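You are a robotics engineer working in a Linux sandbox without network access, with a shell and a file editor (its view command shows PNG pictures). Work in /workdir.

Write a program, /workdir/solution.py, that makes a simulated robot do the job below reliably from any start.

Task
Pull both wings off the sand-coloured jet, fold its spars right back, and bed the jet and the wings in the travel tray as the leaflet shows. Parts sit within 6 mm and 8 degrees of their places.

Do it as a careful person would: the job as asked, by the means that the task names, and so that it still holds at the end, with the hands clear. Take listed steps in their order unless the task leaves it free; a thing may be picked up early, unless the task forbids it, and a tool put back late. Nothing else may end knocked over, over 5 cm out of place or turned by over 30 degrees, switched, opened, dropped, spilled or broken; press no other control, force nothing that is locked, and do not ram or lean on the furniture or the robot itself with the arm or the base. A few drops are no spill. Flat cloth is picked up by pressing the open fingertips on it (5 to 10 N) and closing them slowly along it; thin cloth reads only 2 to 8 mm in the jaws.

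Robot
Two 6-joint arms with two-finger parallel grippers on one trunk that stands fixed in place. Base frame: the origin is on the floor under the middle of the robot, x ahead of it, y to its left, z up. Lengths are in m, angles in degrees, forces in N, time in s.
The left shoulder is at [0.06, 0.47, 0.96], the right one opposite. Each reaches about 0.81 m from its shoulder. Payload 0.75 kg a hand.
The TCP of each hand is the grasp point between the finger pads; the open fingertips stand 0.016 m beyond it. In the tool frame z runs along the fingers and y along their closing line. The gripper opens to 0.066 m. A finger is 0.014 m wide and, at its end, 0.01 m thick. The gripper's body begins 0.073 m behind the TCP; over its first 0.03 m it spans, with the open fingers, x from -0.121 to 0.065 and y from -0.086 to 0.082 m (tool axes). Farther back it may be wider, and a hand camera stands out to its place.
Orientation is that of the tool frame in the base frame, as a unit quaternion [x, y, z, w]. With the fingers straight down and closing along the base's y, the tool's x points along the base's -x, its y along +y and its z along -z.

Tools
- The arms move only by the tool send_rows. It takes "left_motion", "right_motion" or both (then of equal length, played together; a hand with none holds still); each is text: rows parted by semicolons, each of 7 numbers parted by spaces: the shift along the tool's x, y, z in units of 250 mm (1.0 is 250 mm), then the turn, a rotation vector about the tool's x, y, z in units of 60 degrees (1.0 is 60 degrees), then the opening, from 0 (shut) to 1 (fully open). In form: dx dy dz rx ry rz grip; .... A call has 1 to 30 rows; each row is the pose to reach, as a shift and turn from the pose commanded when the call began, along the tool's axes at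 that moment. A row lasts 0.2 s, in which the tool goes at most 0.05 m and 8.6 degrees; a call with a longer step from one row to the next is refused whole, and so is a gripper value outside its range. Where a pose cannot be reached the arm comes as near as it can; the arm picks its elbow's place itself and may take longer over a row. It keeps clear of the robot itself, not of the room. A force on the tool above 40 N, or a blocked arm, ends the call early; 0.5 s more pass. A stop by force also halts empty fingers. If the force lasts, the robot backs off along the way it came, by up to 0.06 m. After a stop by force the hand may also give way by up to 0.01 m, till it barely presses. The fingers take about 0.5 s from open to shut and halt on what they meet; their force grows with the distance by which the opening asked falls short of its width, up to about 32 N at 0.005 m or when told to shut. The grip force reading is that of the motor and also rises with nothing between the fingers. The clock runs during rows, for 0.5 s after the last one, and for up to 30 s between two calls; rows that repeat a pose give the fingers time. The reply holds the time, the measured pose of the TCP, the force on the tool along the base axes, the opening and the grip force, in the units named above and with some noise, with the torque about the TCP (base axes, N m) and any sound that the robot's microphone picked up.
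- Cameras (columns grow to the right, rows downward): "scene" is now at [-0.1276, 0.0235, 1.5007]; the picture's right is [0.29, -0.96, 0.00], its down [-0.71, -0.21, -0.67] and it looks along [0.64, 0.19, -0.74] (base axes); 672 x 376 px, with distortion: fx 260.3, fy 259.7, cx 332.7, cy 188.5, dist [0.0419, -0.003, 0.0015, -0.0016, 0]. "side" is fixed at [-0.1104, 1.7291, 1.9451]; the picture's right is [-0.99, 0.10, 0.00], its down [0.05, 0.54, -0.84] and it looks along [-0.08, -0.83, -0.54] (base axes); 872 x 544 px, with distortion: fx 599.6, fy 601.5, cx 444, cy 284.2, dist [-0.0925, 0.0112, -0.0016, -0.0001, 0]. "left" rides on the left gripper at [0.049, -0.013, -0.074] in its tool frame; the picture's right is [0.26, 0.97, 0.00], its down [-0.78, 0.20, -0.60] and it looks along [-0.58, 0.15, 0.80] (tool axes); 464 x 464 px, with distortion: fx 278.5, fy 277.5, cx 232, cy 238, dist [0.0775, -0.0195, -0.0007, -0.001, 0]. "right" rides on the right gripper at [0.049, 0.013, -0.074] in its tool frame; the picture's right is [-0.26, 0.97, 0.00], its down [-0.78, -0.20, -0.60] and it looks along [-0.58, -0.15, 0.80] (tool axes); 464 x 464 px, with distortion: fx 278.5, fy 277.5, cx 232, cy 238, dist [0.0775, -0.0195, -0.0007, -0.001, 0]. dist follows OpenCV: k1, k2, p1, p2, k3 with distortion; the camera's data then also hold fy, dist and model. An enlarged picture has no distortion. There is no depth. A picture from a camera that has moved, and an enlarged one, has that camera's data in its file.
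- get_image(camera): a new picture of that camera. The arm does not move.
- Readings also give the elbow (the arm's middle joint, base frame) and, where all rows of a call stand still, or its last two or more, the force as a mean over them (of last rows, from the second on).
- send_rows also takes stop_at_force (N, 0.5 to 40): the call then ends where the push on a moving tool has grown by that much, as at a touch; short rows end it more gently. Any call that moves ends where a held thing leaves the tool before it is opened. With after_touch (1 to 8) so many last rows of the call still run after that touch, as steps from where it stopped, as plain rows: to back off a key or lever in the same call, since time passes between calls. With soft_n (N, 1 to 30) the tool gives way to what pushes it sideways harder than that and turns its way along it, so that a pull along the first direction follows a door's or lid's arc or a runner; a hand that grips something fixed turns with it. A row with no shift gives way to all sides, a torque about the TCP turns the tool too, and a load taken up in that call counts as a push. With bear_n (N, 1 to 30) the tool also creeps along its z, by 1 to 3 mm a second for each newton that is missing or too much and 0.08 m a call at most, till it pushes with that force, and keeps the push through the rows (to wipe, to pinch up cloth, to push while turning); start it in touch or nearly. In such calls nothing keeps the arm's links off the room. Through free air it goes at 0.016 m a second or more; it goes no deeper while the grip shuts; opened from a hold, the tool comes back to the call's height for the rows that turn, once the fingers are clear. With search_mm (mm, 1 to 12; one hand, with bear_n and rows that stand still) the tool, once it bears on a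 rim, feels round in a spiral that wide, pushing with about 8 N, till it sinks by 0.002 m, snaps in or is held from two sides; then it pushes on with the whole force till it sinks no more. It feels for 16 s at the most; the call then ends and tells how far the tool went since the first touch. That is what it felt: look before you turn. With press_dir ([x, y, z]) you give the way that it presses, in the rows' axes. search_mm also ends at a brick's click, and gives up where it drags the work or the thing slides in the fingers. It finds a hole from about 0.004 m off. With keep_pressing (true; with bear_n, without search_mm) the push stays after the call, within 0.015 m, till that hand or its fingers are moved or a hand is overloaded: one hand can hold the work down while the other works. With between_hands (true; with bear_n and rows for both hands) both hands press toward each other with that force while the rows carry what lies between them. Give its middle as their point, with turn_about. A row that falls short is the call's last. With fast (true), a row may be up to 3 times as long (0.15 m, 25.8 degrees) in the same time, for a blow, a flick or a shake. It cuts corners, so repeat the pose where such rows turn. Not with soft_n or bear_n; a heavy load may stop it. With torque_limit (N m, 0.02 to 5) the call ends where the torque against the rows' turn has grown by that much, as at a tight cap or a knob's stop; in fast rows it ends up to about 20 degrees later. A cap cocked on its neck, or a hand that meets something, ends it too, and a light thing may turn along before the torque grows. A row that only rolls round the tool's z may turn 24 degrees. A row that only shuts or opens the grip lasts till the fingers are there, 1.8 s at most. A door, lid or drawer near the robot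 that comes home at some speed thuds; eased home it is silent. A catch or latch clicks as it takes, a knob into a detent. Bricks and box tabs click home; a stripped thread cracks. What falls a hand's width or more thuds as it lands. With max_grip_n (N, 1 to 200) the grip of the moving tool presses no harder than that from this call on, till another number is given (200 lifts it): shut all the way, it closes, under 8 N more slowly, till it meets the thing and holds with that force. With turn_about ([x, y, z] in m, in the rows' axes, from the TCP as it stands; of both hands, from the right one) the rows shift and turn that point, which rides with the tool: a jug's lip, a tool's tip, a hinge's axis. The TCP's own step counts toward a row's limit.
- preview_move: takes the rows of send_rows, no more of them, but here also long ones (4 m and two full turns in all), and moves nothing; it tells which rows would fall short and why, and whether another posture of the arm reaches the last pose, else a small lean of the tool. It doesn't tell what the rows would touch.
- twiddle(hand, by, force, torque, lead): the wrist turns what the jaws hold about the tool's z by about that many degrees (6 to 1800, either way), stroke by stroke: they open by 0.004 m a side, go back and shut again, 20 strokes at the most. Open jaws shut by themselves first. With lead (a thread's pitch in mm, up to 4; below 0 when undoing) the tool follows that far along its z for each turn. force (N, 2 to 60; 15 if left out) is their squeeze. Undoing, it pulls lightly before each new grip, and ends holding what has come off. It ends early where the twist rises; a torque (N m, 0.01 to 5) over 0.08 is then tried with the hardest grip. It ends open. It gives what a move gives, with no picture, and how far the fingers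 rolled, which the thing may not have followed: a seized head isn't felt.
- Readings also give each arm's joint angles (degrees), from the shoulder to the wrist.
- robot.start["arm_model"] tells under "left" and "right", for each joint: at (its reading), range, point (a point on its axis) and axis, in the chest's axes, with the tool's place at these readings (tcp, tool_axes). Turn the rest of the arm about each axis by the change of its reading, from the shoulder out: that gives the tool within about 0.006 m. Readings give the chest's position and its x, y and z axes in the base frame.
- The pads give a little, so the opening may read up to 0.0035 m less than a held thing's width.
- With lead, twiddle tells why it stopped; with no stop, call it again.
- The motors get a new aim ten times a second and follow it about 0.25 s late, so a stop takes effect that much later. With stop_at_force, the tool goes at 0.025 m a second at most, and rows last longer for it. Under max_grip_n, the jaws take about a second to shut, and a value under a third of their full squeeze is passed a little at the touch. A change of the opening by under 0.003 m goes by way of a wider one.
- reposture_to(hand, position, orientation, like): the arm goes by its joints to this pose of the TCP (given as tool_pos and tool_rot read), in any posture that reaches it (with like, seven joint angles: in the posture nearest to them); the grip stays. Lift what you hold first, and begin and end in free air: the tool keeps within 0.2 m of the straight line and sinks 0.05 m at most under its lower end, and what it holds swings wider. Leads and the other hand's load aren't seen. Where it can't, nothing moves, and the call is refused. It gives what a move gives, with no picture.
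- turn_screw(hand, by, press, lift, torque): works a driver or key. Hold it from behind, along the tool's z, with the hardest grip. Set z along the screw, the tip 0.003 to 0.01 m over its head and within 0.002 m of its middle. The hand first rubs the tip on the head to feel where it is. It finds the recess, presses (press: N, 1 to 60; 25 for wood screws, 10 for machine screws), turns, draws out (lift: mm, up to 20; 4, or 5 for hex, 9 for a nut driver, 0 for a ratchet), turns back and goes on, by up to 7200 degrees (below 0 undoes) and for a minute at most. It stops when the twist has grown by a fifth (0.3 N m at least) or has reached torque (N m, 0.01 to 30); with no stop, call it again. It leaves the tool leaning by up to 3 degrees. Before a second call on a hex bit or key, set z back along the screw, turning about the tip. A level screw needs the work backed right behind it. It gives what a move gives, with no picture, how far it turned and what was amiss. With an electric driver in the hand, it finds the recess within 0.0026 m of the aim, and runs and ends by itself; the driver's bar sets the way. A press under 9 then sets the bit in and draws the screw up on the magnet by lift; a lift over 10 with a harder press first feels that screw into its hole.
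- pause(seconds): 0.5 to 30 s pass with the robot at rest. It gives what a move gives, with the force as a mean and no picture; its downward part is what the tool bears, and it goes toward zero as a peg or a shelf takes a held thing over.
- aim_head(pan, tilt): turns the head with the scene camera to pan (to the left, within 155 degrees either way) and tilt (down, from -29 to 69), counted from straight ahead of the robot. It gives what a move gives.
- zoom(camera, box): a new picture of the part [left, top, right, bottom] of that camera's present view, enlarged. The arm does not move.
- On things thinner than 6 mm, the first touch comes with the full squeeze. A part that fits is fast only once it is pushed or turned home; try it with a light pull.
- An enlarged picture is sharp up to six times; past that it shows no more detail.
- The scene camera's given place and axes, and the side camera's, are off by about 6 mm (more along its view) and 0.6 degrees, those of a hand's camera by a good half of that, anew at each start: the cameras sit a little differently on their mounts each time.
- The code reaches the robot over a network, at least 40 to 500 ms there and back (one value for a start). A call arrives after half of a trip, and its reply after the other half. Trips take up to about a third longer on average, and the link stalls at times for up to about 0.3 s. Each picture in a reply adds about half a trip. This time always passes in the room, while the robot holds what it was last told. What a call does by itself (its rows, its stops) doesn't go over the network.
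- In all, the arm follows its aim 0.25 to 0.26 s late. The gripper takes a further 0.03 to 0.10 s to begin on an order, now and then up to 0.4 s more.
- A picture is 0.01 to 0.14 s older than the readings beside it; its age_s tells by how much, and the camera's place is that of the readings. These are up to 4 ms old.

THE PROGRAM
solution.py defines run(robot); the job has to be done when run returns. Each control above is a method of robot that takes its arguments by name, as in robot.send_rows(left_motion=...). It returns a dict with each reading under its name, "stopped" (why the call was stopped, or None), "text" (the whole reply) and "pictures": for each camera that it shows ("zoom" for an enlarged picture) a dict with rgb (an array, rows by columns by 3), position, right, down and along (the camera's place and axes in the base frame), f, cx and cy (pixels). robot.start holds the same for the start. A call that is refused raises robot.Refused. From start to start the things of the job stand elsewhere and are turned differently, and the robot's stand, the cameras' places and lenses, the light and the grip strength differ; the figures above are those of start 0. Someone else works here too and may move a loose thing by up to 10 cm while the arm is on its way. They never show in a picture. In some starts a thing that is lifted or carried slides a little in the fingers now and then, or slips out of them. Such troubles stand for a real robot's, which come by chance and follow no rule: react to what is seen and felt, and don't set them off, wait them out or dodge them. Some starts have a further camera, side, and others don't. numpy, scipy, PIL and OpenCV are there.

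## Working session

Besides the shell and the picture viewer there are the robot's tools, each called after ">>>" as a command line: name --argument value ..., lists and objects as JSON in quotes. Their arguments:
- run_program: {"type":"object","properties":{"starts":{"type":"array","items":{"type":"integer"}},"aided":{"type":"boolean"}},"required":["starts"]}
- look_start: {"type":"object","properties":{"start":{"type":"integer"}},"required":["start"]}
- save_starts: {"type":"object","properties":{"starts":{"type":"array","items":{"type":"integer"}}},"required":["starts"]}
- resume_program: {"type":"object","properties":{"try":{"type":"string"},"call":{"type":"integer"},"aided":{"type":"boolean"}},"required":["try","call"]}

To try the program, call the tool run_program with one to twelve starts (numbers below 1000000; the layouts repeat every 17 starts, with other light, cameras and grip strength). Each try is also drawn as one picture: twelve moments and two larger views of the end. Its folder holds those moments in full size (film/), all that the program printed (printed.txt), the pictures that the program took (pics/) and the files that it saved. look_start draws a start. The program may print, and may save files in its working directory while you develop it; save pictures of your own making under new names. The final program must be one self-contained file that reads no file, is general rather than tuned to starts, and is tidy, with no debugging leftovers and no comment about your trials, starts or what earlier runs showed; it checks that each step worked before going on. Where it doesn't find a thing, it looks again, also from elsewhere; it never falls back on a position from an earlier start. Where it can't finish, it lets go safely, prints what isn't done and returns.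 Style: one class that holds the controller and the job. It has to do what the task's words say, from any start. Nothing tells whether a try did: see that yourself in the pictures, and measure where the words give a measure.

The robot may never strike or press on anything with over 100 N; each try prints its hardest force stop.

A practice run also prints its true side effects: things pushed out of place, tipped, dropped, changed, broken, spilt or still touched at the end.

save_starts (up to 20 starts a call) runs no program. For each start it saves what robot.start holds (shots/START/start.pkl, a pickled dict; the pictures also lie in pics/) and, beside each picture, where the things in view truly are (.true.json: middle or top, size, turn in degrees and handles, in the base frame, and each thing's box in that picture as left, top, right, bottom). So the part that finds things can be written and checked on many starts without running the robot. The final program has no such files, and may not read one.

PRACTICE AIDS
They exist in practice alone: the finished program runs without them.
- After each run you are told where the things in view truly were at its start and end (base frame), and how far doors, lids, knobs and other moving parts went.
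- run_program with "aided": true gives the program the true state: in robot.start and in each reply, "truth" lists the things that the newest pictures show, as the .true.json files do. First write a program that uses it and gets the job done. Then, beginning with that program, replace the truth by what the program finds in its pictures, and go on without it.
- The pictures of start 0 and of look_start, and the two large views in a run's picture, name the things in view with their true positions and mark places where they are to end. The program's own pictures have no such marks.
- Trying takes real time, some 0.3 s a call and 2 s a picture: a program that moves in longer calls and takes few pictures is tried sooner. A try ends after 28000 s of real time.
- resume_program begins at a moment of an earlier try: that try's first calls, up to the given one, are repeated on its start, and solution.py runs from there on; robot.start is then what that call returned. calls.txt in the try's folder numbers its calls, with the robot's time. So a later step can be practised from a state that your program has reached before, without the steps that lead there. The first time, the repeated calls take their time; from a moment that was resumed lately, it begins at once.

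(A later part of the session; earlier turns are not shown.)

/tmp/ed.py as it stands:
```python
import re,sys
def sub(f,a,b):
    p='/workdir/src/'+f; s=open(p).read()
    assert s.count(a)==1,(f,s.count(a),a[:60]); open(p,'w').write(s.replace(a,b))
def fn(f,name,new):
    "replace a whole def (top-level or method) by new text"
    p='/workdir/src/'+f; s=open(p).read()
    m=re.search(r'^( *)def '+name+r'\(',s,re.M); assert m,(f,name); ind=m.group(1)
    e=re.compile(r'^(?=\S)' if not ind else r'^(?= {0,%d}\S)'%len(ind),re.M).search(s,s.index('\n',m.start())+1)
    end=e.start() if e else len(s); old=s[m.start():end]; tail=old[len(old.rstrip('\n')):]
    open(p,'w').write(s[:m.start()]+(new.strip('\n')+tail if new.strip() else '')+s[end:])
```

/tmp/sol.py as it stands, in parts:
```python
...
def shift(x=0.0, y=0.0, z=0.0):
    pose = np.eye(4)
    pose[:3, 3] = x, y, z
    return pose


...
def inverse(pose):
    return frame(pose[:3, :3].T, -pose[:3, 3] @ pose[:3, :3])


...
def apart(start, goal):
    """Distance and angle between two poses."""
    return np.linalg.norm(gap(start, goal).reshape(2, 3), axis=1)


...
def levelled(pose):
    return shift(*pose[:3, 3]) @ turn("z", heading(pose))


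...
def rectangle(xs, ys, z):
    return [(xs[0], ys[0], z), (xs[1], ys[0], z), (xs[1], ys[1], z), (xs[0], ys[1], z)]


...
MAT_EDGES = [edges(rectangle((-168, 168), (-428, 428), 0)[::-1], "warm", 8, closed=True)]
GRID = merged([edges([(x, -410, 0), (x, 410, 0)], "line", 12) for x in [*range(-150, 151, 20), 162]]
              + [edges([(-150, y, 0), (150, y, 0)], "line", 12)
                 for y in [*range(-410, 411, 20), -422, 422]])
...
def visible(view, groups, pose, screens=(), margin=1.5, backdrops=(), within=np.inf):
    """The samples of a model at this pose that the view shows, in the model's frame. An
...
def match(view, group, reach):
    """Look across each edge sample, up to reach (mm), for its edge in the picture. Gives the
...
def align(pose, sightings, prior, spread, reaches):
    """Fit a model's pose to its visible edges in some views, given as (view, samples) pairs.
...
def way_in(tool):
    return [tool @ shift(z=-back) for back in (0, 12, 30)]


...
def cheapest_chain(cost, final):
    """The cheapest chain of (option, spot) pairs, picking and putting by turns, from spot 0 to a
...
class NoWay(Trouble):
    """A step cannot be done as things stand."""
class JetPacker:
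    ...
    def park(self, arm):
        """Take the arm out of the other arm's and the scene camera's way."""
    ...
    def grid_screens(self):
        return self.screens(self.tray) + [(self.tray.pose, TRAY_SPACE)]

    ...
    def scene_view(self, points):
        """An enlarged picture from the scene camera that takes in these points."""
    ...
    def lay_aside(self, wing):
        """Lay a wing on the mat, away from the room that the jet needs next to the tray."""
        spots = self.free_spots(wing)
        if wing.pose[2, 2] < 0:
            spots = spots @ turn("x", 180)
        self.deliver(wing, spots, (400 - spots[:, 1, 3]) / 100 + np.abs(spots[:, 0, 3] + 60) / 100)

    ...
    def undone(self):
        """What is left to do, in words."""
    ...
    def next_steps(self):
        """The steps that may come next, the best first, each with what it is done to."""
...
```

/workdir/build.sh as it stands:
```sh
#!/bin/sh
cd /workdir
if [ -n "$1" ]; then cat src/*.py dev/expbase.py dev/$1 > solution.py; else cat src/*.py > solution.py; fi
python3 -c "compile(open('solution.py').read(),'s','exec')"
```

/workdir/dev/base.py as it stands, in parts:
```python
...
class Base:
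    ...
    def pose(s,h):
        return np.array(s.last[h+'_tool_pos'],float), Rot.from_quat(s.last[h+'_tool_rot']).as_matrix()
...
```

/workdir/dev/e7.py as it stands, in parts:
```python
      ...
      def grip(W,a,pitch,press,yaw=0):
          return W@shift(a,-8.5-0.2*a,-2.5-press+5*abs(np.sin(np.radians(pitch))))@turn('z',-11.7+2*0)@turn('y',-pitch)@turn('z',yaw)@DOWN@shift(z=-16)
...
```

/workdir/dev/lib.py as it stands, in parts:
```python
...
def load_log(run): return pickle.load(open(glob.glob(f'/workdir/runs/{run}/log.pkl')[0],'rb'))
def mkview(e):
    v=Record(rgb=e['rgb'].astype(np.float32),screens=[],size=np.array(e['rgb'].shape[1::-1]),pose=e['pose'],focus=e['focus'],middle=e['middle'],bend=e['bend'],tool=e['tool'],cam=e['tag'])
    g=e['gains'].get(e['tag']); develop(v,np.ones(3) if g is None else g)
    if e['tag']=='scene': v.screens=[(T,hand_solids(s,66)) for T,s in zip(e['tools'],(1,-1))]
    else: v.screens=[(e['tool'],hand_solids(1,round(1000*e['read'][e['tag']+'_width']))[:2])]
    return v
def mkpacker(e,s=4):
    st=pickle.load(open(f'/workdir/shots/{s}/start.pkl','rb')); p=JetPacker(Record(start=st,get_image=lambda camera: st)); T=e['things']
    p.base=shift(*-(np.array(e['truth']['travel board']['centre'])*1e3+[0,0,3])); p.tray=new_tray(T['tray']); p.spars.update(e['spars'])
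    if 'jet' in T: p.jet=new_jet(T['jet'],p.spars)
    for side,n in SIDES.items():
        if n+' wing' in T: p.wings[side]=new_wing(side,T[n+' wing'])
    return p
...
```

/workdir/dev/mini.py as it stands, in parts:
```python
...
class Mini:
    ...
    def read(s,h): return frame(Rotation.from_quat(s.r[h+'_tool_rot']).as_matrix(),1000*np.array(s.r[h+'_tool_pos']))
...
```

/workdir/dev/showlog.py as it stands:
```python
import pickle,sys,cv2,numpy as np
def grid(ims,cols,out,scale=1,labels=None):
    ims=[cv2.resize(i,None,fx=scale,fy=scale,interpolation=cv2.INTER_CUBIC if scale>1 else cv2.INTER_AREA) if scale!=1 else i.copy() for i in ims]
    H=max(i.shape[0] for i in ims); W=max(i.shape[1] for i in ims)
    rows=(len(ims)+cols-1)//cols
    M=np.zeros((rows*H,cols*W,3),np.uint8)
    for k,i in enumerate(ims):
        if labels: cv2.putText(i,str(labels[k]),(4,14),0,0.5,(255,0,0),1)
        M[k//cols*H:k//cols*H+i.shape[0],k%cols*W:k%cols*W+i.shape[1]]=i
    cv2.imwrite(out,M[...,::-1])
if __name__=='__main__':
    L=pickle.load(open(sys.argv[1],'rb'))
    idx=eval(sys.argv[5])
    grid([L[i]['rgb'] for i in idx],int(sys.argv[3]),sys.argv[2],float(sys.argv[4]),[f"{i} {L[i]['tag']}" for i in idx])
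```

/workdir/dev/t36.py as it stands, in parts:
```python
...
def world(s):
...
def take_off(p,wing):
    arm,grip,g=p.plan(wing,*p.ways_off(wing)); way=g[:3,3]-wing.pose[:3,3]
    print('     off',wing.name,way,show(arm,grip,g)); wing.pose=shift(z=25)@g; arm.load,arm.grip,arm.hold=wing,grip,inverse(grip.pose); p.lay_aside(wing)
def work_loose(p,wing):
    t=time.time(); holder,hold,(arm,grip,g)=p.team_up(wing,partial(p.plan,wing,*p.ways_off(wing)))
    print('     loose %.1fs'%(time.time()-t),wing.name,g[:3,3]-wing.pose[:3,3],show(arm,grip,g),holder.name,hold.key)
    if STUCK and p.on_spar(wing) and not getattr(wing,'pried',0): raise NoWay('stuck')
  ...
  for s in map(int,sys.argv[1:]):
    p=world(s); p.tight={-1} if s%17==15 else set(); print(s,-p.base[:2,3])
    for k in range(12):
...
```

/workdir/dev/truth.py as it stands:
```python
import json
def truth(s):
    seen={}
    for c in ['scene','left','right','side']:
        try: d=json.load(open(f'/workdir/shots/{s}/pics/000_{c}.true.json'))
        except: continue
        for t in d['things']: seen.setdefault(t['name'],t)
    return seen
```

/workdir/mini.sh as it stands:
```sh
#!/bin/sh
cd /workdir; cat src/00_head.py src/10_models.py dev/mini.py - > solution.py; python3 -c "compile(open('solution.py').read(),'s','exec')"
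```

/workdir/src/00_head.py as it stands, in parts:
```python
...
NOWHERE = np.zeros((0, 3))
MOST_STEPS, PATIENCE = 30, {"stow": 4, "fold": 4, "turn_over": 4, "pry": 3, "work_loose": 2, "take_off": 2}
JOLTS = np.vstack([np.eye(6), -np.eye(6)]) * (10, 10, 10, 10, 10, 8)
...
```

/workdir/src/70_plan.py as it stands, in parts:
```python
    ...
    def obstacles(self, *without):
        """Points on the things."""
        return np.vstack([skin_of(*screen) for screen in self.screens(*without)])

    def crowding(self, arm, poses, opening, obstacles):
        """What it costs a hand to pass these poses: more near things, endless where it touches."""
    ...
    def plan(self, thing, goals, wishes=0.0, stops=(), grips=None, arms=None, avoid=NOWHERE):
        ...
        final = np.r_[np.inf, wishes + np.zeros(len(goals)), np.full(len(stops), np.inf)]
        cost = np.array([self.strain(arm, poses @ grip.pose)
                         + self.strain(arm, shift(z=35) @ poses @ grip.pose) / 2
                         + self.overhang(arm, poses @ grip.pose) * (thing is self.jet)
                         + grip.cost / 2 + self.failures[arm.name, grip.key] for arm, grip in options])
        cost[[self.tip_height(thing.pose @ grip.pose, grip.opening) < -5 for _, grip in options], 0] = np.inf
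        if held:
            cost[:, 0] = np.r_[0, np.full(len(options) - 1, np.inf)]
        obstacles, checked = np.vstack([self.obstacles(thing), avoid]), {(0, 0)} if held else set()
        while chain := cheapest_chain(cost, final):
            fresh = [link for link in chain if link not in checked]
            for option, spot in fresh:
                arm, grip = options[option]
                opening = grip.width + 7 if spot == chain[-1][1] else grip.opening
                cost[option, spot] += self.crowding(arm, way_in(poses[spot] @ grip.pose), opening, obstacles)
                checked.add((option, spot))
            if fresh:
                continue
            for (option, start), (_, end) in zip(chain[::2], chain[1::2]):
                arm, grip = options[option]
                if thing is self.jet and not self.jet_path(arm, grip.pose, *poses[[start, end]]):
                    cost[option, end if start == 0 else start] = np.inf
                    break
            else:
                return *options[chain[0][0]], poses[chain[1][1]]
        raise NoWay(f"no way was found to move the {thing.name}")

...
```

```bash
cd /workdir/dev; python3 - <<'E'
from ed import *
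fn('60_find.py','overview','''
    def overview(self):
        """Park the arms and take enlarged pictures of both halves of the board."""
        for arm in self.arms:
            self.park(arm)
        views = [self.scene_view(rectangle((-200, 230), span, 20)) for span in ((-30, 470), (-440, 20))]
        self.follow_board(views)
        return views

    def follow_board(self, views):
        """The board lies loose. Where it has slid, the working frame goes with it."""
        def fit(start, groups, reaches):
            sightings = [(view, visible(view, groups, start, self.grid_screens())) for view in views]
            return align(start, sightings, np.eye(4), np.diag([400, 400, 1e-3, 1e-4, 1e-4, 9]), reaches)

        here, there = (fit(start, GRID + MAT_EDGES, (3, 2, 2))
                       for start in (np.eye(4), fit(np.eye(4), MAT_EDGES, (20, 14, 9, 6, 4)).pose))
        best = there if there.score > 1.1 * here.score else here
        if best.score > 0.3 and (apart(np.eye(4), best.pose) > (1.5, 0.3)).any():
            back = inverse(best.pose)
            self.head, self.base = back @ self.head, back @ self.base
            for view in views:
                view.pose = back @ view.pose
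        return here, there
''')
E
cat > t65.py <<'E'
from lib import *
import re
for run in sys.argv[1:]:
    L=load_log(run); R=open(f'/workdir/runs/{run}/res.txt').read().split('\n'); out=[]
    marks=[(int(re.match(r'\[ *(\d+)',l).group(1)),l) for l in R if re.match(r'\[ *\d+ +\d+s\] (SURVEY| +\= spars)',l)]
    for (n0,a),(n1,b) in zip(marks,marks[1:]):
        if 'SURVEY' not in a or 'spars' not in b: continue
        idx=[i for i,e in enumerate(L) if n0<e['n']<=n1]
        p=mkpacker(L[idx[0]]); views=[mkview(L[i]) for i in idx[:2]]
        h,t=p.follow_board(views); out.append((n0,h.score,t.score,*apart(np.eye(4),h.pose),*apart(np.eye(4),t.pose)))
    o=np.array(out); print(run,'min',o[:,1:3].min(0),'max',o[:,3:].max(0)); 
    for r in o:
        if r[3]>1.2 or r[5]>1.2: print('   ',r)
E
python3 t65.py 047_start66 045_start32 047_start50 047_start41 047_start51 045_start27
```

```text
047_start66 min [0.05 0.7 ] max [ 3.95  0.56 10.32  0.61]
    [480.     0.07   0.82   3.95   0.56  10.29   0.61]
    [545.     0.05   0.8    1.92   0.22  10.31   0.61]
    [588.     0.06   0.8    3.56   0.49  10.32   0.61]
045_start32 min [0.7 0.7] max [2.24 0.15 2.24 0.15]
    [148.     0.74   0.73   1.96   0.14   1.96   0.14]
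    [183.     0.72   0.73   1.76   0.1    1.76   0.1 ]
    [233.     0.7    0.7    1.77   0.09   1.77   0.09]
    [252.     0.73   0.73   1.76   0.09   1.76   0.09]
    [267.     0.71   0.71   1.78   0.1    1.78   0.1 ]
    [325.     0.78   0.78   1.88   0.11   1.88   0.11]
    [343.     0.76   0.76   2.11   0.12   2.11   0.12]
    [374.     0.79   0.79   2.22   0.14   2.22   0.14]
    [431.     0.79   0.79   2.24   0.14   2.24   0.14]
    [446.     0.78   0.78   2.24   0.14   2.24   0.14]
    [505.     0.79   0.79   2.19   0.15   2.19   0.15]
    [537.     0.81   0.81   2.24   0.14   2.24   0.14]
047_start50 min [0.7  0.69] max [0.37 0.03 0.37 0.03]
047_start41 min [0.72 0.72] max [0.39 0.02 0.39 0.02]
047_start51 min [0.71 0.71] max [0.2  0.04 0.2  0.04]
045_start27 min [0.69 0.69] max [0.15 0.02 0.15 0.02]
```

```bash
cd /workdir/dev; python3 - <<'E'
from ed import *
sub('60_find.py','''        return here, there
''','')
sub('60_find.py','if best.score > 0.3 and (apart(np.eye(4), best.pose) > (1.5, 0.3)).any():','if best.score > 0.4 and (apart(np.eye(4), best.pose) > (1, 0.2)).any():')
E
sed -i 's/p.tight={-1} if s%17==15 else set()/p.tight={-1:True} if s%17==15 else {}/' t36.py
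(python3 t36.py 0 1 2 3 4 5 6 7 8 > /tmp/p1.txt 2>&1 &  python3 t36.py 9 10 11 12 13 14 15 16 > /tmp/p2.txt 2>&1; wait); cat /tmp/p1.txt /tmp/p2.txt | grep -v "fingers jet\|wing [lr](" | cut -c1-130 | sed 's/ 0\.[0-9]s$//' | awk '/^[0-9]/{printf "\n%s",$0; next}{gsub(/  +/," "); printf " |%s",$0}'
```

```text
Still running in the background as job /tmp/bash_jobs.1000/bff71f8ae541 (pid 4464).
```

```bash
cat /tmp/p1.txt /tmp/p2.txt | grep -v "fingers jet\|wing [lr](" | cut -c1-130 | sed 's/ 0\.[0-9]s$//' | awk '/^[0-9]/{printf "\n%s",$0; next}{gsub(/  +/," "); printf " |%s",$0}'; ps aux | grep "t36\|t52" | head -5
```

```text
0 [505.   0.] | NOWAY pry the hands cannot both get at the jet | jet l(-1, 0, 1)->[-60. 260. 0.]-15 | hold right (0, 1, 45, 1) | fingers starboard wing left lean 12 [ 5. 96. 8.] | off starboard wing [ 99. -26. 0.] l(5, 25, 1)->[119. 170. 44.]-3 t3 | jet l(-1, 20, 1)->[-20. 80. 0.]-75 | jet r(1, 35, -1)->[ -20. -215. 7.]0
1 [455. -50.] | NOWAY take_off no way was found to move the starboard wing | jet l(1, -20, 1)->[ 20. 320. 0.]-15 | off starboard wing [-10. -17. 17.] l(50, -15, 1)->[-77. 182. 58.]-68 t8 | jet l(-1, 35, 1)->[-40. 260. 0.]-15 1.8s | jet r(1, 35, 1)->[ -20. -215. 7.]0
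2 [555.   0.] | jet l(-1, -20, 1)->[-80. 180. 0.]-60 | jet r(1, 35, -1)->[ -20. -215. 7.]0
3 [ 455. -100.] | off port wing [-34. 0. 2.] l(5, 0, -1)->[-142. 167. 59.]1 t10 | jet r(-1, 35, 1)->[ -20. -215. 7.]0
4 [455. -50.] | jet l(-1, 35, 1)->[-60. 280. 0.]-15 | jet r(1, 35, 1)->[ -20. -215. 7.]0
5 [505.   0.] | jet l(-1, -20, 1)->[-20. 80. 0.]-75 1.5s | jet r(1, 35, -1)->[ -20. -215. 7.]0
6 [455. -50.] | jet l(-1, 35, 1)->[-80. 280. 0.]-15 | jet r(1, 35, 1)->[ -20. -215. 7.]0
7 [505.   0.] | off port wing [ 0. 0. 18.] l(5, 0, -1)->[-114. 172. 71.]9 | jet l(-1, 20, 1)->[-100. 220. 0.]0 | jet r(-1, 35, 1)->[ -20. -215. 7.]0 | flip 0.5s (1, 22, 40, -1) (1, -30, 25, -1) [-80. 70. 90.] leans [51, 66] [-32. 37. 96. -71. 50. -76.] [ 42. 47. 75. 8
agent     4497  0.0  0.0   4320  2592 ?        S    21:04   0:00 grep t36\|t52
```

```bash
kill -INT 4470; sleep 2; kill 4470 2>/dev/null; tail -30 /tmp/p2.txt | cut -c1-160; cd /workdir/dev; timeout 200 python3 -u -c "
import faulthandler,sys; faulthandler.dump_traceback_later(150,exit=True); sys.argv=['t36.py']+'9 10 11 12 13 14 15 16'.split(); exec(open('t36.py').read())" 2>&1 | grep -v "fingers jet\|wing [lr](" | cut -c1-150
```

```text
     hold right (0, -1, 35, 1)
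     fingers starboard wing left lean 24 [27. 92.  8.]
     off starboard wing [ 58. -31.   0.] l(22, 25, 1)->[ 54. 177.  46.]-17 t11
     starboard wing l(22, 25, 1)->[100. 380.   2.]0 1.1s
     fingers jet left lean 0 [-37. -52.   0.]
     fingers jet left lean 12 [-45. -37.   0.]
    NOWAY stow no way was found to move the jet
     port wing l(-20, 10, -1)->[ 40. 260.   2.]150 9.4s
     jet r(1, 35, -1)->[ -20. -215.    7.]0 0.3s
Traceback (most recent call last):
  File "/workdir/dev/t36.py", line 60, in <module>
    try: st(x); break
         ~~^^^
  File "/tmp/sol.py", line 1999, in stow
    self.deliver(thing, *self.beds(thing), self.stops(thing))
    ~~~~~~~~~~~~^^^^^^^^^^^^^^^^^^^^^^^^^^^^^^^^^^^^^^^^^^^^^
  File "/workdir/dev/t36.py", line 25, in deliver
    t=time.time(); arm,grip,goal=p.plan(thing,goals,wishes,stops); print('    ',thing.name,show(arm,grip,goal),'%.1fs'%(time.time()-t))
                                 ~~~~~~^^^^^^^^^^^^^^^^^^^^^^^^^^
  File "/tmp/sol.py", line 1483, in plan
    cost[option, spot] += self.crowding(arm, way_in(poses[spot] @ grip.pose), opening, obstacles)
                          ~~~~~~~~~~~~~^^^^^^^^^^^^^^^^^^^^^^^^^^^^^^^^^^^^^^^^^^^^^^^^^^^^^^^^^^
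  File "/tmp/sol.py", line 1412, in crowding
    room = min(room, clearance(pose, solids[:2], near), clearance(pose, solids[2:], near) - 3,
                                                        ~~~~~~~~~^^^^^^^^^^^^^^^^^^^^^^^^
  File "/tmp/sol.py", line 252, in clearance
    near = ((local > each.corners.min(0) - least) & (local < each.corners.max(0) + least)).all(1)
KeyboardInterrupt
9 [555. -50.]
     jet l(-1, -20, 1)->[-80. 160.   0.]-75 2.0s
     jet r(1, 35, -1)->[ -20. -215.    7.]0 0.2s
    NOWAY stow no way was found to move the starboard wing
     fingers starboard wing left lean 34 [-58. -16.   0.]
10 [505. -50.]
     off port wing [-76. -16.   0.] l(-8, 0, -1)->[-186.  153.   47.]0
    NOWAY take_off no way was found to move the starboard wing
     jet r(-1, 45, 1)->[-60. 260.   0.]0 0.2s
     off starboard wing [ 76. -16.   0.] l(-20, 33, 1)->[136. 188.  47.]0
     jet r(-1, 35, 1)->[ -20. -215.    7.]0 0.2s
11 [505. -50.]
    NOWAY take_off no way was found to move the starboard wing
     jet l(-1, -20, 1)->[-60. 280.   0.]135 0.2s
     off starboard wing [-29.  50.   3.] l(-8, -15, 1)->[-27. 513.  47.]101 t4
     jet l(-1, 0, 1)->[-40. 260.   0.]-15 1.0s
     jet r(-1, 35, 1)->[ -20. -215.    7.]0 0.2s
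12 [455. -50.]
     jet r(-1, 35, -1)->[ -20. -215.    7.]0 0.2s
     flip 0.4s (-1, 22, 0, -1) (-1, -20, 33, 1) [-10.  70. 130.] leans [65, 83] [-33.  40.  93. -92.  50. 108.] [  32.   52.   74.   98.   68. -110.]
13 [455. -50.]
     jet l(-1, 35, 1)->[-60. 280.   0.]-15 0.7s
     jet r(1, 35, 1)->[ -20. -215.    7.]0 0.2s
    NOWAY stow no way was found to move the starboard wing
    NOWAY stow no way was found to move the starboard wing
    NOWAY stow no way was found to move the starboard wing
    NOWAY lay_aside no way was found to move the starboard wing
     fingers starboard wing left lean 12 [-58. -16.   0.]
    NOWAY stow no way was found to move the starboard wing
    NOWAY lay_aside no way was found to move the starboard wing
     fingers starboard wing left lean 12 [-58. -16.   0.]
    NOWAY stow no way was found to move the starboard wing
    NOWAY lay_aside no way was found to move the starboard wing
     fingers starboard wing left lean 0 [-58. -16.   0.]
    NOWAY stow no way was found to move the starboard wing
    NOWAY lay_aside no way was found to move the starboard wing
     fingers starboard wing left lean 0 [-20.   0.   0.]
    NOWAY stow no way was found to move the starboard wing
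    NOWAY lay_aside no way was found to move the starboard wing
     fingers starboard wing left lean 0 [-17. -10.   0.]
    NOWAY stow no way was found to move the starboard wing
    NOWAY lay_aside no way was found to move the starboard wing
     fingers starboard wing left lean 12 [17. 10.  0.]
14 [505.   0.]
    NOWAY take_off no way was found to move the starboard wing
    NOWAY take_off no way was found to move the starboard wing
    NOWAY take_off no way was found to move the starboard wing
     jet l(-1, 35, 1)->[-40. 220.   0.]-30 0.6s
     off starboard wing [ 0.  0. 50.] l(22, 33, 1)->[  9. 109.  70.]1 t25
     jet r(-1, 35, -1)->[ -20. -215.    7.]0 0.2s
15 [ 505. -100.]
     loose 5.5s port wing [-23.  19.   2.] l(36, -42, 1)->[-120.  162.   51.]17 t4 right (0, 1, 45, 1)
    NOWAY work_loose no way was found to move the port wing
    NOWAY pry the hands cannot both get at the jet
     jet r(1, 45, 1)->[ 40. 220.   0.]-30 0.4s
    NOWAY pry the hands cannot both get at the jet
Timeout (0:02:30)!
Thread 0x00007f2894b49780 (most recent call first):
  File "/tmp/sol.py", line 1411 in crowding
  File "/tmp/sol.py", line 1483 in plan
  File "<string>", line 25 in deliver
  File "/tmp/sol.py", line 1872 in shift_jet
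  File "/tmp/sol.py", line 1859 in bring_jet_between
  File "<string>", line 60 in <module>
  File "<string>", line 2 in <module>
```

```bash
cd /workdir/dev; grep -n "^15" -A22 /tmp/p2.txt | cut -c1-130; grep -h "plan " ../runs/04[3-7]*/res.txt | awk '{t=$NF; sub("s","",t); if (t>3) print t}' | sort -n | tr '\n' ' '; grep -h "^\[.*end; wall" ../runs/047*/res.txt
```

```text
89:15 [ 505. -100.]
90-     loose 5.4s port wing [-23.  19.   2.] l(36, -42, 1)->[-120.  162.   51.]17 t4 right (0, 1, 45, 1)
91-    NOWAY work_loose no way was found to move the port wing
92-    NOWAY pry the hands cannot both get at the jet
93-     jet r(1, 45, 1)->[ 40. 220.   0.]-30 0.4s
94-    NOWAY pry the hands cannot both get at the jet
95-     jet l(-1, 0, 1)->[-80. 360.   0.]60 136.5s
96-    NOWAY pry the hands cannot both get at the jet
97-     jet l(-1, 0, 1)->[-60. 340.   0.]-45 0.5s
98-     hold right (0, -1, 35, 1)
99-     fingers starboard wing left lean 24 [27. 92.  8.]
100-     off starboard wing [ 58. -31.   0.] l(22, 25, 1)->[ 54. 177.  46.]-17 t11
101-     starboard wing l(22, 25, 1)->[100. 380.   2.]0 1.1s
102-     fingers jet left lean 0 [-37. -52.   0.]
103-     fingers jet left lean 12 [-45. -37.   0.]
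104-    NOWAY stow no way was found to move the jet
105-     port wing l(-20, 10, -1)->[ 40. 260.   2.]150 9.4s
106-     jet r(1, 35, -1)->[ -20. -215.    7.]0 0.3s
107-Traceback (most recent call last):
108-  File "/workdir/dev/t36.py", line 60, in <module>
109-    try: st(x); break
110-         ~~^^^
111-  File "/tmp/sol.py", line 1999, in stow
3.1 3.1 3.2 3.6 5.0 6.1 [130   432s] end; wall 579 cpu 85
[326   648s] end; wall 869 cpu 71
[337   739s] end; wall 989 cpu 80
[358   822s] end; wall 1015 cpu 86
[1802  5469s] end; wall 5766 cpu 861
[600  1962s] end; wall 2144 cpu 265
[320   674s] end; wall 890 cpu 67
[474  1240s] end; wall 1574 cpu 175
[592  1887s] end; wall 2257 cpu 350
[1028  3119s] end; wall 3842 cpu 441
[760  2181s] end; wall 2964 cpu 667
[938  2517s] end; wall 3090 cpu 364
```

```bash
cd /workdir/dev; cat > t66.py <<'E'
import t36
from t36 import *
import lib
J=JetPacker
J.deliver=deliver; J.take_off=take_off; J.fold=fold; J.turn_over=turn_over; J.work_loose=work_loose
J.reach_with_fingers=reach; J.move=J.settle=J.wait=J.let_jet_go=lambda *a,**k:0; J.hold_jet=hold_jet
cc=lib.cheapest_chain; hist=[]
class Stop(Exception): pass
def spy(cost,final):
    c=cc(cost,final); hist.append((c,[round(float(cost[l]),1) for l in c],cost.shape))
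    if len(hist)>700: raise Stop
    return c
lib.cheapest_chain=spy
pl=J.plan
def plan(p,*a,**k):
    hist.clear(); t=time.time()
    try: return pl(p,*a,**k)
    except Stop:
        print('LONG',a[0].name,a[0].pose[:3,3],round(time.time()-t),'s'); [print('  ',h) for h in hist[::70]+hist[-4:]]; raise NoWay('long')
    finally:
        if len(hist)>100: print('   iterations',len(hist),round(time.time()-t,1))
J.plan=plan
for s in map(int,sys.argv[1:]):
    p=world(s); p.tight={-1:True} if s%17==15 else {}; print(s)
    for k in range(12):
        if not p.undone(): break
        for st,x in p.next_steps():
            try: st(x); break
            except NoWay as e: print('    NOWAY',st.__name__,e); p.left.load=p.right.load=None
        else: break
E
timeout 400 python3 -u t66.py 15 | cut -c1-150 | head -70
```

```text
15
   iterations 197 4.2
     loose 4.9s port wing [-23.  19.   2.] l(36, -42, 1)->[-120.  162.   51.]17 t4 right (0, 1, 45, 1)
   iterations 510 4.6
    NOWAY work_loose no way was found to move the port wing
    NOWAY pry the hands cannot both get at the jet
     jet r(1, 45, 1)->[ 40. 220.   0.]-30 0.3s
    NOWAY pry the hands cannot both get at the jet
LONG jet [ 40. 220.   0.] 6 s
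   ([(33, 0), (33, 388)], [0.6, 0.8], (40, 1902))
   ([(38, 0), (38, 656), (8, 656), (8, 410)], [0.1, 0.0, 0.0, 0.0], (40, 1902))
   ([(38, 0), (38, 865), (8, 865), (8, 410)], [0.1, 0.2, 0.0, 0.0], (40, 1902))
   ([(38, 0), (38, 935), (8, 935), (8, 410)], [0.1, 0.5, 0.0, 0.0], (40, 1902))
   ([(38, 0), (38, 1470), (8, 1470), (8, 410)], [0.1, 0.5, 0.0, 0.0], (40, 1902))
   ([(38, 0), (38, 690), (8, 690), (8, 410)], [0.1, 0.7, 0.0, 0.0], (40, 1902))
   ([(38, 0), (38, 161)], [0.1, 0.1], (40, 1902))
   ([(38, 0), (38, 1078), (7, 1078), (7, 410)], [0.1, 0.5, 0.4, 0.4], (40, 1902))
   ([(39, 0), (39, 893), (9, 893), (9, 410)], [0.4, 1.0, 0.1, 0.1], (40, 1902))
   ([(38, 0), (38, 1692), (4, 1692), (4, 388)], [0.1, 0.2, 0.7, 0.7], (40, 1902))
   ([(33, 0), (33, 656), (7, 656), (7, 410)], [0.6, 0.5, 0.4, 0.4], (40, 1902))
   ([(33, 0), (33, 1047), (7, 1047), (7, 410)], [0.6, 0.5, 0.4, 0.4], (40, 1902))
   ([(38, 0), (38, 1679), (3, 1679), (3, 409)], [0.1, 0.3, 0.7, 0.5], (40, 1902))
   ([(33, 0), (33, 1525), (8, 1525), (8, 410)], [0.6, 0.8, 0.5, 0.0], (40, 1902))
   ([(33, 0), (33, 656), (7, 656), (7, 410)], [0.6, 0.5, 0.4, 0.4], (40, 1902))
   iterations 701 5.9
    NOWAY bring_jet_between long
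    NOWAY take_off no way was found to move the starboard wing
```

```bash
cd /workdir/dev; python3 - <<'E'
from ed import *
sub('70_plan.py','''        obstacles, checked = np.vstack([self.obstacles(thing), avoid]), {(0, 0)} if held else set()
        while chain := cheapest_chain(cost, final):
            fresh = [link for link in chain if link not in checked]
''','''        obstacles, unchecked = np.vstack([self.obstacles(thing), avoid]), np.ones(cost.shape, bool)
        unchecked[0, 0] = not held
        for _ in range(MOST_CHAINS):
            chain = cheapest_chain(cost, final)
            if not chain:
                break
            cost += 0.003 * unchecked
            fresh = [link for link in chain if unchecked[link]]
''')
sub('70_plan.py','''                cost[option, spot] += self.crowding(arm, way_in(poses[spot] @ grip.pose), opening, obstacles)
                checked.add((option, spot))
''','''                extra = self.crowding(arm, way_in(poses[spot] @ grip.pose), opening, obstacles)
                alike = (np.abs(poses[:, :3] - poses[spot, :3]) < (0.5, 0.5, 0.5, 50)).all((1, 2))
                cost[option, 1:] += 0.3 * (min(extra, 1) * alike * unchecked[option])[1:] * (spot > 0)
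                cost[option, spot] += extra
                unchecked[option, spot] = False
''')
sub('70_plan.py','''                    cost[option, end if start == 0 else start] = np.inf
''','''                    cost[option, [start, end]] += (0.1, np.inf) if start == 0 else (np.inf, 0.3)
''')
sub('00_head.py','MOST_STEPS, PATIENCE = 30, {','MOST_STEPS, MOST_CHAINS = 30, 1500\nPATIENCE = {')
E
sed -i 's/len(hist)>700/len(hist)>1400/' t66.py; timeout 500 python3 -u t66.py 15 | cut -c1-150 | head -70
```

```text
15
   iterations 193 4.5
     loose 5.2s port wing [-23.  19.   2.] l(36, -42, 1)->[-120.  162.   51.]17 t4 right (0, 1, 45, 1)
   iterations 510 4.9
    NOWAY work_loose no way was found to move the port wing
    NOWAY pry the hands cannot both get at the jet
     jet r(1, 45, 1)->[ 40. 220.   0.]-30 0.4s
    NOWAY pry the hands cannot both get at the jet
LONG jet [ 40. 220.   0.] 18 s
   ([(33, 0), (33, 388)], [0.6, 0.8], (40, 1902))
   ([(6, 0), (6, 409)], [2.9, 1.0], (40, 1902))
   ([(39, 0), (39, 833), (8, 833), (8, 410)], [0.5, 1.1, 1.4, 0.0], (40, 1902))
   ([(34, 0), (34, 674), (7, 674), (7, 410)], [1.0, 1.2, 1.0, 0.9], (40, 1902))
   ([(5, 0), (5, 366)], [4.4, 2.1], (40, 1902))
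   ([(33, 0), (33, 230), (7, 230), (7, 410)], [1.1, 1.6, 2.3, 0.9], (40, 1902))
   ([(23, 0), (23, 628), (7, 628), (7, 410)], [2.0, 1.8, 2.1, 0.9], (40, 1902))
   ([(23, 0), (23, 160)], [2.1, 5.0], (40, 1902))
   ([(32, 0), (32, 98), (7, 98), (7, 410)], [2.6, 2.8, 1.9, 0.9], (40, 1902))
   ([(5, 0), (5, 610)], [5.4, 4.0], (40, 1902))
   ([(6, 0), (6, 822)], [4.8, 3.6], (40, 1902))
   ([(5, 0), (5, 565)], [5.7, 4.8], (40, 1902))
   ([(38, 0), (38, 1452), (17, 1452), (17, 409)], [2.2, 2.6, 4.3, 1.8], (40, 1902))
   ([(39, 0), (39, 23), (28, 23), (28, 388)], [2.4, 3.5, 2.9, 3.0], (40, 1902))
   ([(34, 0), (34, 664), (28, 664), (28, 388)], [3.1, 4.1, 2.2, 3.0], (40, 1902))
   ([(22, 0), (22, 2), (28, 2), (28, 388)], [4.3, 4.1, 1.8, 3.0], (40, 1902))
   ([(23, 0), (23, 3), (28, 3), (28, 388)], [4.6, 3.9, 2.3, 3.0], (40, 1902))
   ([(38, 0), (38, 1679), (4, 1679), (4, 410)], [3.2, 4.3, 5.1, 2.1], (40, 1902))
   ([(32, 0), (32, 78), (7, 78), (7, 410)], [4.8, 4.8, 5.0, 0.9], (40, 1902))
   ([(23, 0), (23, 588)], [5.3, 11.3], (40, 1902))
   ([(34, 0), (34, 288), (28, 288), (28, 388)], [4.6, 5.8, 3.3, 3.0], (40, 1902))
   ([(22, 0), (22, 64), (7, 64), (7, 410)], [5.5, 6.1, 4.3, 0.9], (40, 1902))
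   ([(6, 0), (6, 1028)], [7.9, 5.5], (40, 1902))
   ([(34, 0), (34, 160)], [4.6, 11.8], (40, 1902))
   ([(34, 0), (34, 288), (28, 288), (28, 388)], [4.6, 5.8, 3.3, 3.0], (40, 1902))
   iterations 1401 17.9
    NOWAY bring_jet_between long
    NOWAY take_off no way was found to move the starboard wing
```

```bash
cd /workdir/dev; python3 - <<'E'
s=open('t36.py').read()
s=s.replace("arm.load,arm.grip,arm.hold=wing,grip,inverse(grip.pose); p.lay_aside(wing)\ndef hold_jet","arm.load,arm.grip,arm.hold=wing,grip,inverse(grip.pose)\n    try: p.lay_aside(wing)\n    except NoWay: print('     put down'); arm.load=None; wing.pose=shift(z=2.5-g[2,3])@levelled(g); wing.level=True\ndef hold_jet")
open('t36.py','w').write(s)
E
(timeout 500 python3 -u t66.py 0 1 2 3 4 5 6 7 8 9 > /tmp/p1.txt 2>&1 &  timeout 500 python3 -u t66.py 10 11 12 13 14 15 16 > /tmp/p2.txt 2>&1; wait); cat /tmp/p1.txt /tmp/p2.txt | grep -v "fingers jet\|wing [lr](.* 0\.[0-9]s\|^   (\[" | cut -c1-100 | sed 's/ 0\.[0-9]s$//; s/no way was found to move the//; s/starboard/stbd/' | awk '/^[0-9]/{printf "\n%s",$0; next}{gsub(/  +/," "); printf " |%s",$0}'
```

```text
0 | NOWAY pry the hands cannot both get at the jet | jet l(-1, 0, 1)->[-60. 260. 0.]-15 | hold right (0, 1, 45, 1) | fingers stbd wing left lean 12 [ 5. 96. 8.] | off stbd wing [ 99. -26. 0.] l(5, 25, 1)->[119. 170. 44.]-3 t3 | jet l(-1, 20, 1)->[-20. 80. 0.]-75 | jet r(1, 35, -1)->[ -20. -215. 7.]0 | port wing l(-8, 0, -1)->[-120. 80. 2.]-105 1.3s
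1 | iterations 157 4.6 | NOWAY take_off stbd wing | jet l(1, -20, 1)->[ 20. 320. 0.]-15 | iterations 291 5.7 | off stbd wing [-10. -17. 17.] r(50, -30, -1)->[-77. 182. 58.]-68 t8 | jet l(-1, 35, 1)->[-100. 300. 0.]0 | jet r(-1, 35, 1)->[ -20. -215. 7.]0 | stbd wing l(-8, 0, -1)->[-120. 80. 2.]30 1.2s | stbd wing r(-8, 18, 1)->[ 50. -84. 22.]90 1.1s | port wing l(-8, 0, 1)->[-120. 80. 2.]-105 1.7s | port wing r(-8, 18, -1)->[-90. -84. 22.]-90 1.3s
2 | jet l(-1, -20, 1)->[-80. 180. 0.]-60 | jet r(1, 35, -1)->[ -20. -215. 7.]0 | port wing l(-8, 0, -1)->[-120. 80. 2.]-105 1.2s | iterations 172 3.0 | stbd wing l(-30, 33, 1)->[-120. 80. 2.]30 3.0s | iterations 139 2.2 | stbd wing r(-8, 33, 1)->[ 50. -84. 28.]90 2.2s
3 | off port wing [-34. 0. 2.] l(5, 0, -1)->[-142. 167. 59.]1 t10 | jet r(-1, 35, 1)->[ -20. -215. 7.]0 | stbd wing l(-20, 33, 1)->[-100. 60. 2.]-15 1.6s | stbd wing r(-8, 18, 1)->[ 50. -84. 22.]90 1.7s | port wing l(-8, 0, 1)->[-120. 140. 2.]-105 1.9s | port wing r(-8, 18, -1)->[-90. -84. 22.]-90 1.5s
4 | jet l(-1, 35, 1)->[-100. 300. 0.]0 | jet r(-1, 35, 1)->[ -20. -215. 7.]0 | port wing l(-8, 0, 1)->[-120. 80. 2.]-105 1.5s | stbd wing l(-8, 25, 1)->[-20. 60. 2.]15 1.8s | stbd wing r(-8, 18, 1)->[ 50. -84. 22.]90 1.3s | port wing r(-8, 18, -1)->[-90. -84. 22.]-90 1.4s
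5 | jet l(-1, -20, 1)->[-20. 80. 0.]-75 | jet r(1, 35, -1)->[ -20. -215. 7.]0 | stbd wing l(-30, 40, 1)->[-120. 60. 2.]15 1.4s | stbd wing r(-8, 25, 1)->[ 50. -84. 22.]90 1.1s | port wing l(-8, 0, -1)->[-120. 80. 2.]-105 1.4s
6 | jet l(-1, 35, 1)->[-80. 280. 0.]-15 | jet r(1, 35, 1)->[ -20. -215. 7.]0 | port wing l(-8, 0, 1)->[-120. 80. 2.]-105 1.6s | stbd wing l(-8, 25, 1)->[-20. 60. 2.]15 1.6s | stbd wing r(-8, 18, 1)->[ 50. -84. 22.]90 1.2s | port wing r(-8, 18, -1)->[-90. -84. 22.]-90 1.3s
7 | off port wing [ 0. 0. 18.] l(5, 0, -1)->[-114. 172. 71.]9 | jet l(-1, 20, 1)->[-100. 220. 0.]0 | jet r(-1, 35, 1)->[ -20. -215. 7.]0 | flip 0.3s (1, 22, 40, -1) (1, -30, 25, -1) [-80. 70. 90.] leans [51, 66] [-32. 37. 96. -71. | stbd wing r(-30, 25, -1)->[-120. 80. 2.]90 1.1s | stbd wing r(-8, 25, 1)->[ 50. -84. 22.]90 1.0s | port wing l(-8, 0, -1)->[-120. 80. 2.]-105 1.4s | port wing r(-8, 18, -1)->[-90. -84. 22.]-90 1.0s
8 | jet l(-1, 20, 1)->[-100. 300. 0.]0 | jet r(-1, 35, 1)->[ -20. -215. 7.]0 | port wing l(-8, 0, 1)->[-120. 80. 2.]-105 1.6s | stbd wing l(-20, 25, 1)->[-20. 80. 2.]15 3.0s | port wing r(5, 25, -1)->[-90. -84. 22.]-90 1.2s | stbd wing r(-8, 18, 1)->[ 50. -84. 22.]90 1.4s
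9 | jet l(-1, -20, 1)->[-80. 160. 0.]-75 1.0s | jet r(1, 35, -1)->[ -20. -215. 7.]0 | port wing l(5, 0, -1)->[-120. 80. 2.]-105 1.1s | port wing r(-8, 18, -1)->[-90. -84. 22.]-90 1.0s | NOWAY stow stbd wing | fingers stbd wing left lean 34 [-58. -16. 0.] | stbd wing l(-30, 33, -1)->[-120. 60. 2.]15 1.0s | stbd wing r(-8, 25, 1)->[ 50. -84. 22.]90 1.0s
10 | off port wing [-76. -16. 0.] l(-8, 0, -1)->[-186. 153. 47.]0 | NOWAY take_off stbd wing | jet r(-1, 45, 1)->[-60. 260. 0.]0 | off stbd wing [ 76. -16. 0.] l(-20, 33, 1)->[136. 188. 47.]0 | jet r(-1, 35, 1)->[ -20. -215. 7.]0 | port wing l(-8, 0, -1)->[-120. 100. 2.]-105 1.1s | port wing r(-8, 18, -1)->[-90. -84. 22.]-90 1.0s | stbd wing l(-8, 10, -1)->[-120. 80. 2.]30 1.2s | stbd wing r(-8, 18, 1)->[ 50. -84. 22.]90 1.1s
11 | NOWAY take_off stbd wing | jet l(-1, -20, 1)->[-60. 280. 0.]135 | off stbd wing [-38. 32. 3.] l(5, 0, 1)->[-36. 495. 46.]101 t4 | iterations 104 1.6 | jet l(-1, -20, 1)->[-80. 260. 0.]0 1.6s | jet r(-1, 35, 1)->[ -20. -215. 7.]0 | stbd wing r(-8, 18, 1)->[ 50. -84. 22.]90 1.1s | port wing l(5, 0, -1)->[-120. 80. 2.]-105 1.0s | port wing r(-8, 18, -1)->[-90. -84. 22.]-90 1.0s
12 | jet r(-1, 35, -1)->[ -20. -215. 7.]0 | stbd wing l(-20, 25, 1)->[-120. 60. 2.]15 1.1s | stbd wing r(-8, 18, 1)->[ 50. -84. 22.]90 1.3s | flip 0.4s (-1, 22, 0, -1) (-1, -20, 33, 1) [-10. 70. 130.] leans [65, 83] [-33. 40. 93. -92. | port wing r(-20, 33, 1)->[-120. 80. 2.]-90 1.5s | port wing r(-8, 18, -1)->[-90. -84. 22.]-90 1.4s
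13 | jet l(-1, 35, 1)->[-100. 300. 0.]0 | jet r(-1, 35, 1)->[ -20. -215. 7.]0 | NOWAY stow stbd wing | port wing l(-8, 0, 1)->[-120. 80. 2.]-105 1.5s | NOWAY stow stbd wing | port wing r(-8, 18, -1)->[-90. -84. 22.]-90 1.2s | NOWAY stow stbd wing | NOWAY lay_aside stbd wing | fingers stbd wing left lean 12 [-58. -16. 0.] | NOWAY stow stbd wing | NOWAY lay_aside stbd wing | fingers stbd wing left lean 12 [-58. -16. 0.] | NOWAY stow stbd wing | NOWAY lay_aside stbd wing | fingers stbd wing left lean 0 [-58. -16. 0.] | NOWAY stow stbd wing | NOWAY lay_aside stbd wing | fingers stbd wing left lean 0 [-20. 0. 0.] | NOWAY stow stbd wing | NOWAY lay_aside stbd wing | fingers stbd wing left lean 0 [-17. -10. 0.] | NOWAY stow stbd wing | NOWAY lay_aside stbd wing | fingers stbd wing left lean 12 [17. 10. 0.]
14 | NOWAY take_off stbd wing | NOWAY take_off stbd wing | NOWAY take_off stbd wing | jet l(-1, 35, 1)->[-40. 220. 0.]-30 | off stbd wing [ 0. 0. 50.] l(22, 33, 1)->[ 9. 109. 70.]1 t25 | jet r(-1, 35, -1)->[ -20. -215. 7.]0 | port wing l(-8, 0, 1)->[-120. 80. 2.]-105 1.5s | port wing r(-8, 18, -1)->[-90. -84. 22.]-90 1.0s | stbd wing l(-8, 0, -1)->[-120. 80. 2.]90 1.2s | stbd wing r(-8, 25, 1)->[ 50. -84. 22.]90 1.0s
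15 | iterations 193 4.4 | loose 5.2s port wing [-23. 19. 2.] l(36, -42, 1)->[-120. 162. 51.]17 t4 right (0, 1, 45,  | iterations 510 4.6 | put down | NOWAY pry the hands cannot both get at the jet | jet l(-1, 0, 1)->[-60. 340. 0.]-30 | hold right (0, 1, 45, 1) | fingers stbd wing left lean 24 [ 2. 96. 8.] | off stbd wing [ 64. -15. 0.] l(5, 25, 1)->[ 93. 212. 46.]-2 t11 | jet r(1, 35, -1)->[ -20. -215. 7.]0 | port wing l(5, 0, -1)->[-120. 140. 2.]-105 1.5s | port wing r(-8, 18, -1)->[-90. -84. 22.]-90 1.2s | stbd wing l(-20, 18, 1)->[-120. 80. 2.]0 1.5s | stbd wing r(-8, 18, 1)->[ 50. -84. 22.]90 1.4s
16 | off port wing [-76. -16. 0.] l(-8, 0, -1)->[-186. 153. 47.]0 | off stbd wing [ 76. -16. 0.] l(-30, 33, 1)->[206. 153. 47.]0 | jet l(-1, 0, 1)->[-120. 200. 0.]15 | jet r(-1, 35, 1)->[ -20. -215. 7.]0 | stbd wing l(-8, 0, -1)->[-120. 80. 2.]90 1.1s | port wing l(-8, 0, -1)->[-120. 80. 2.]-105 1.3s | port wing r(-8, 18, -1)->[-90. -84. 22.]-90 1.0s
```

```bash
cd /workdir; ./build.sh full.py; rm -rf dev/src_048; cp -r src dev/src_048
```

```text
(no output)
```

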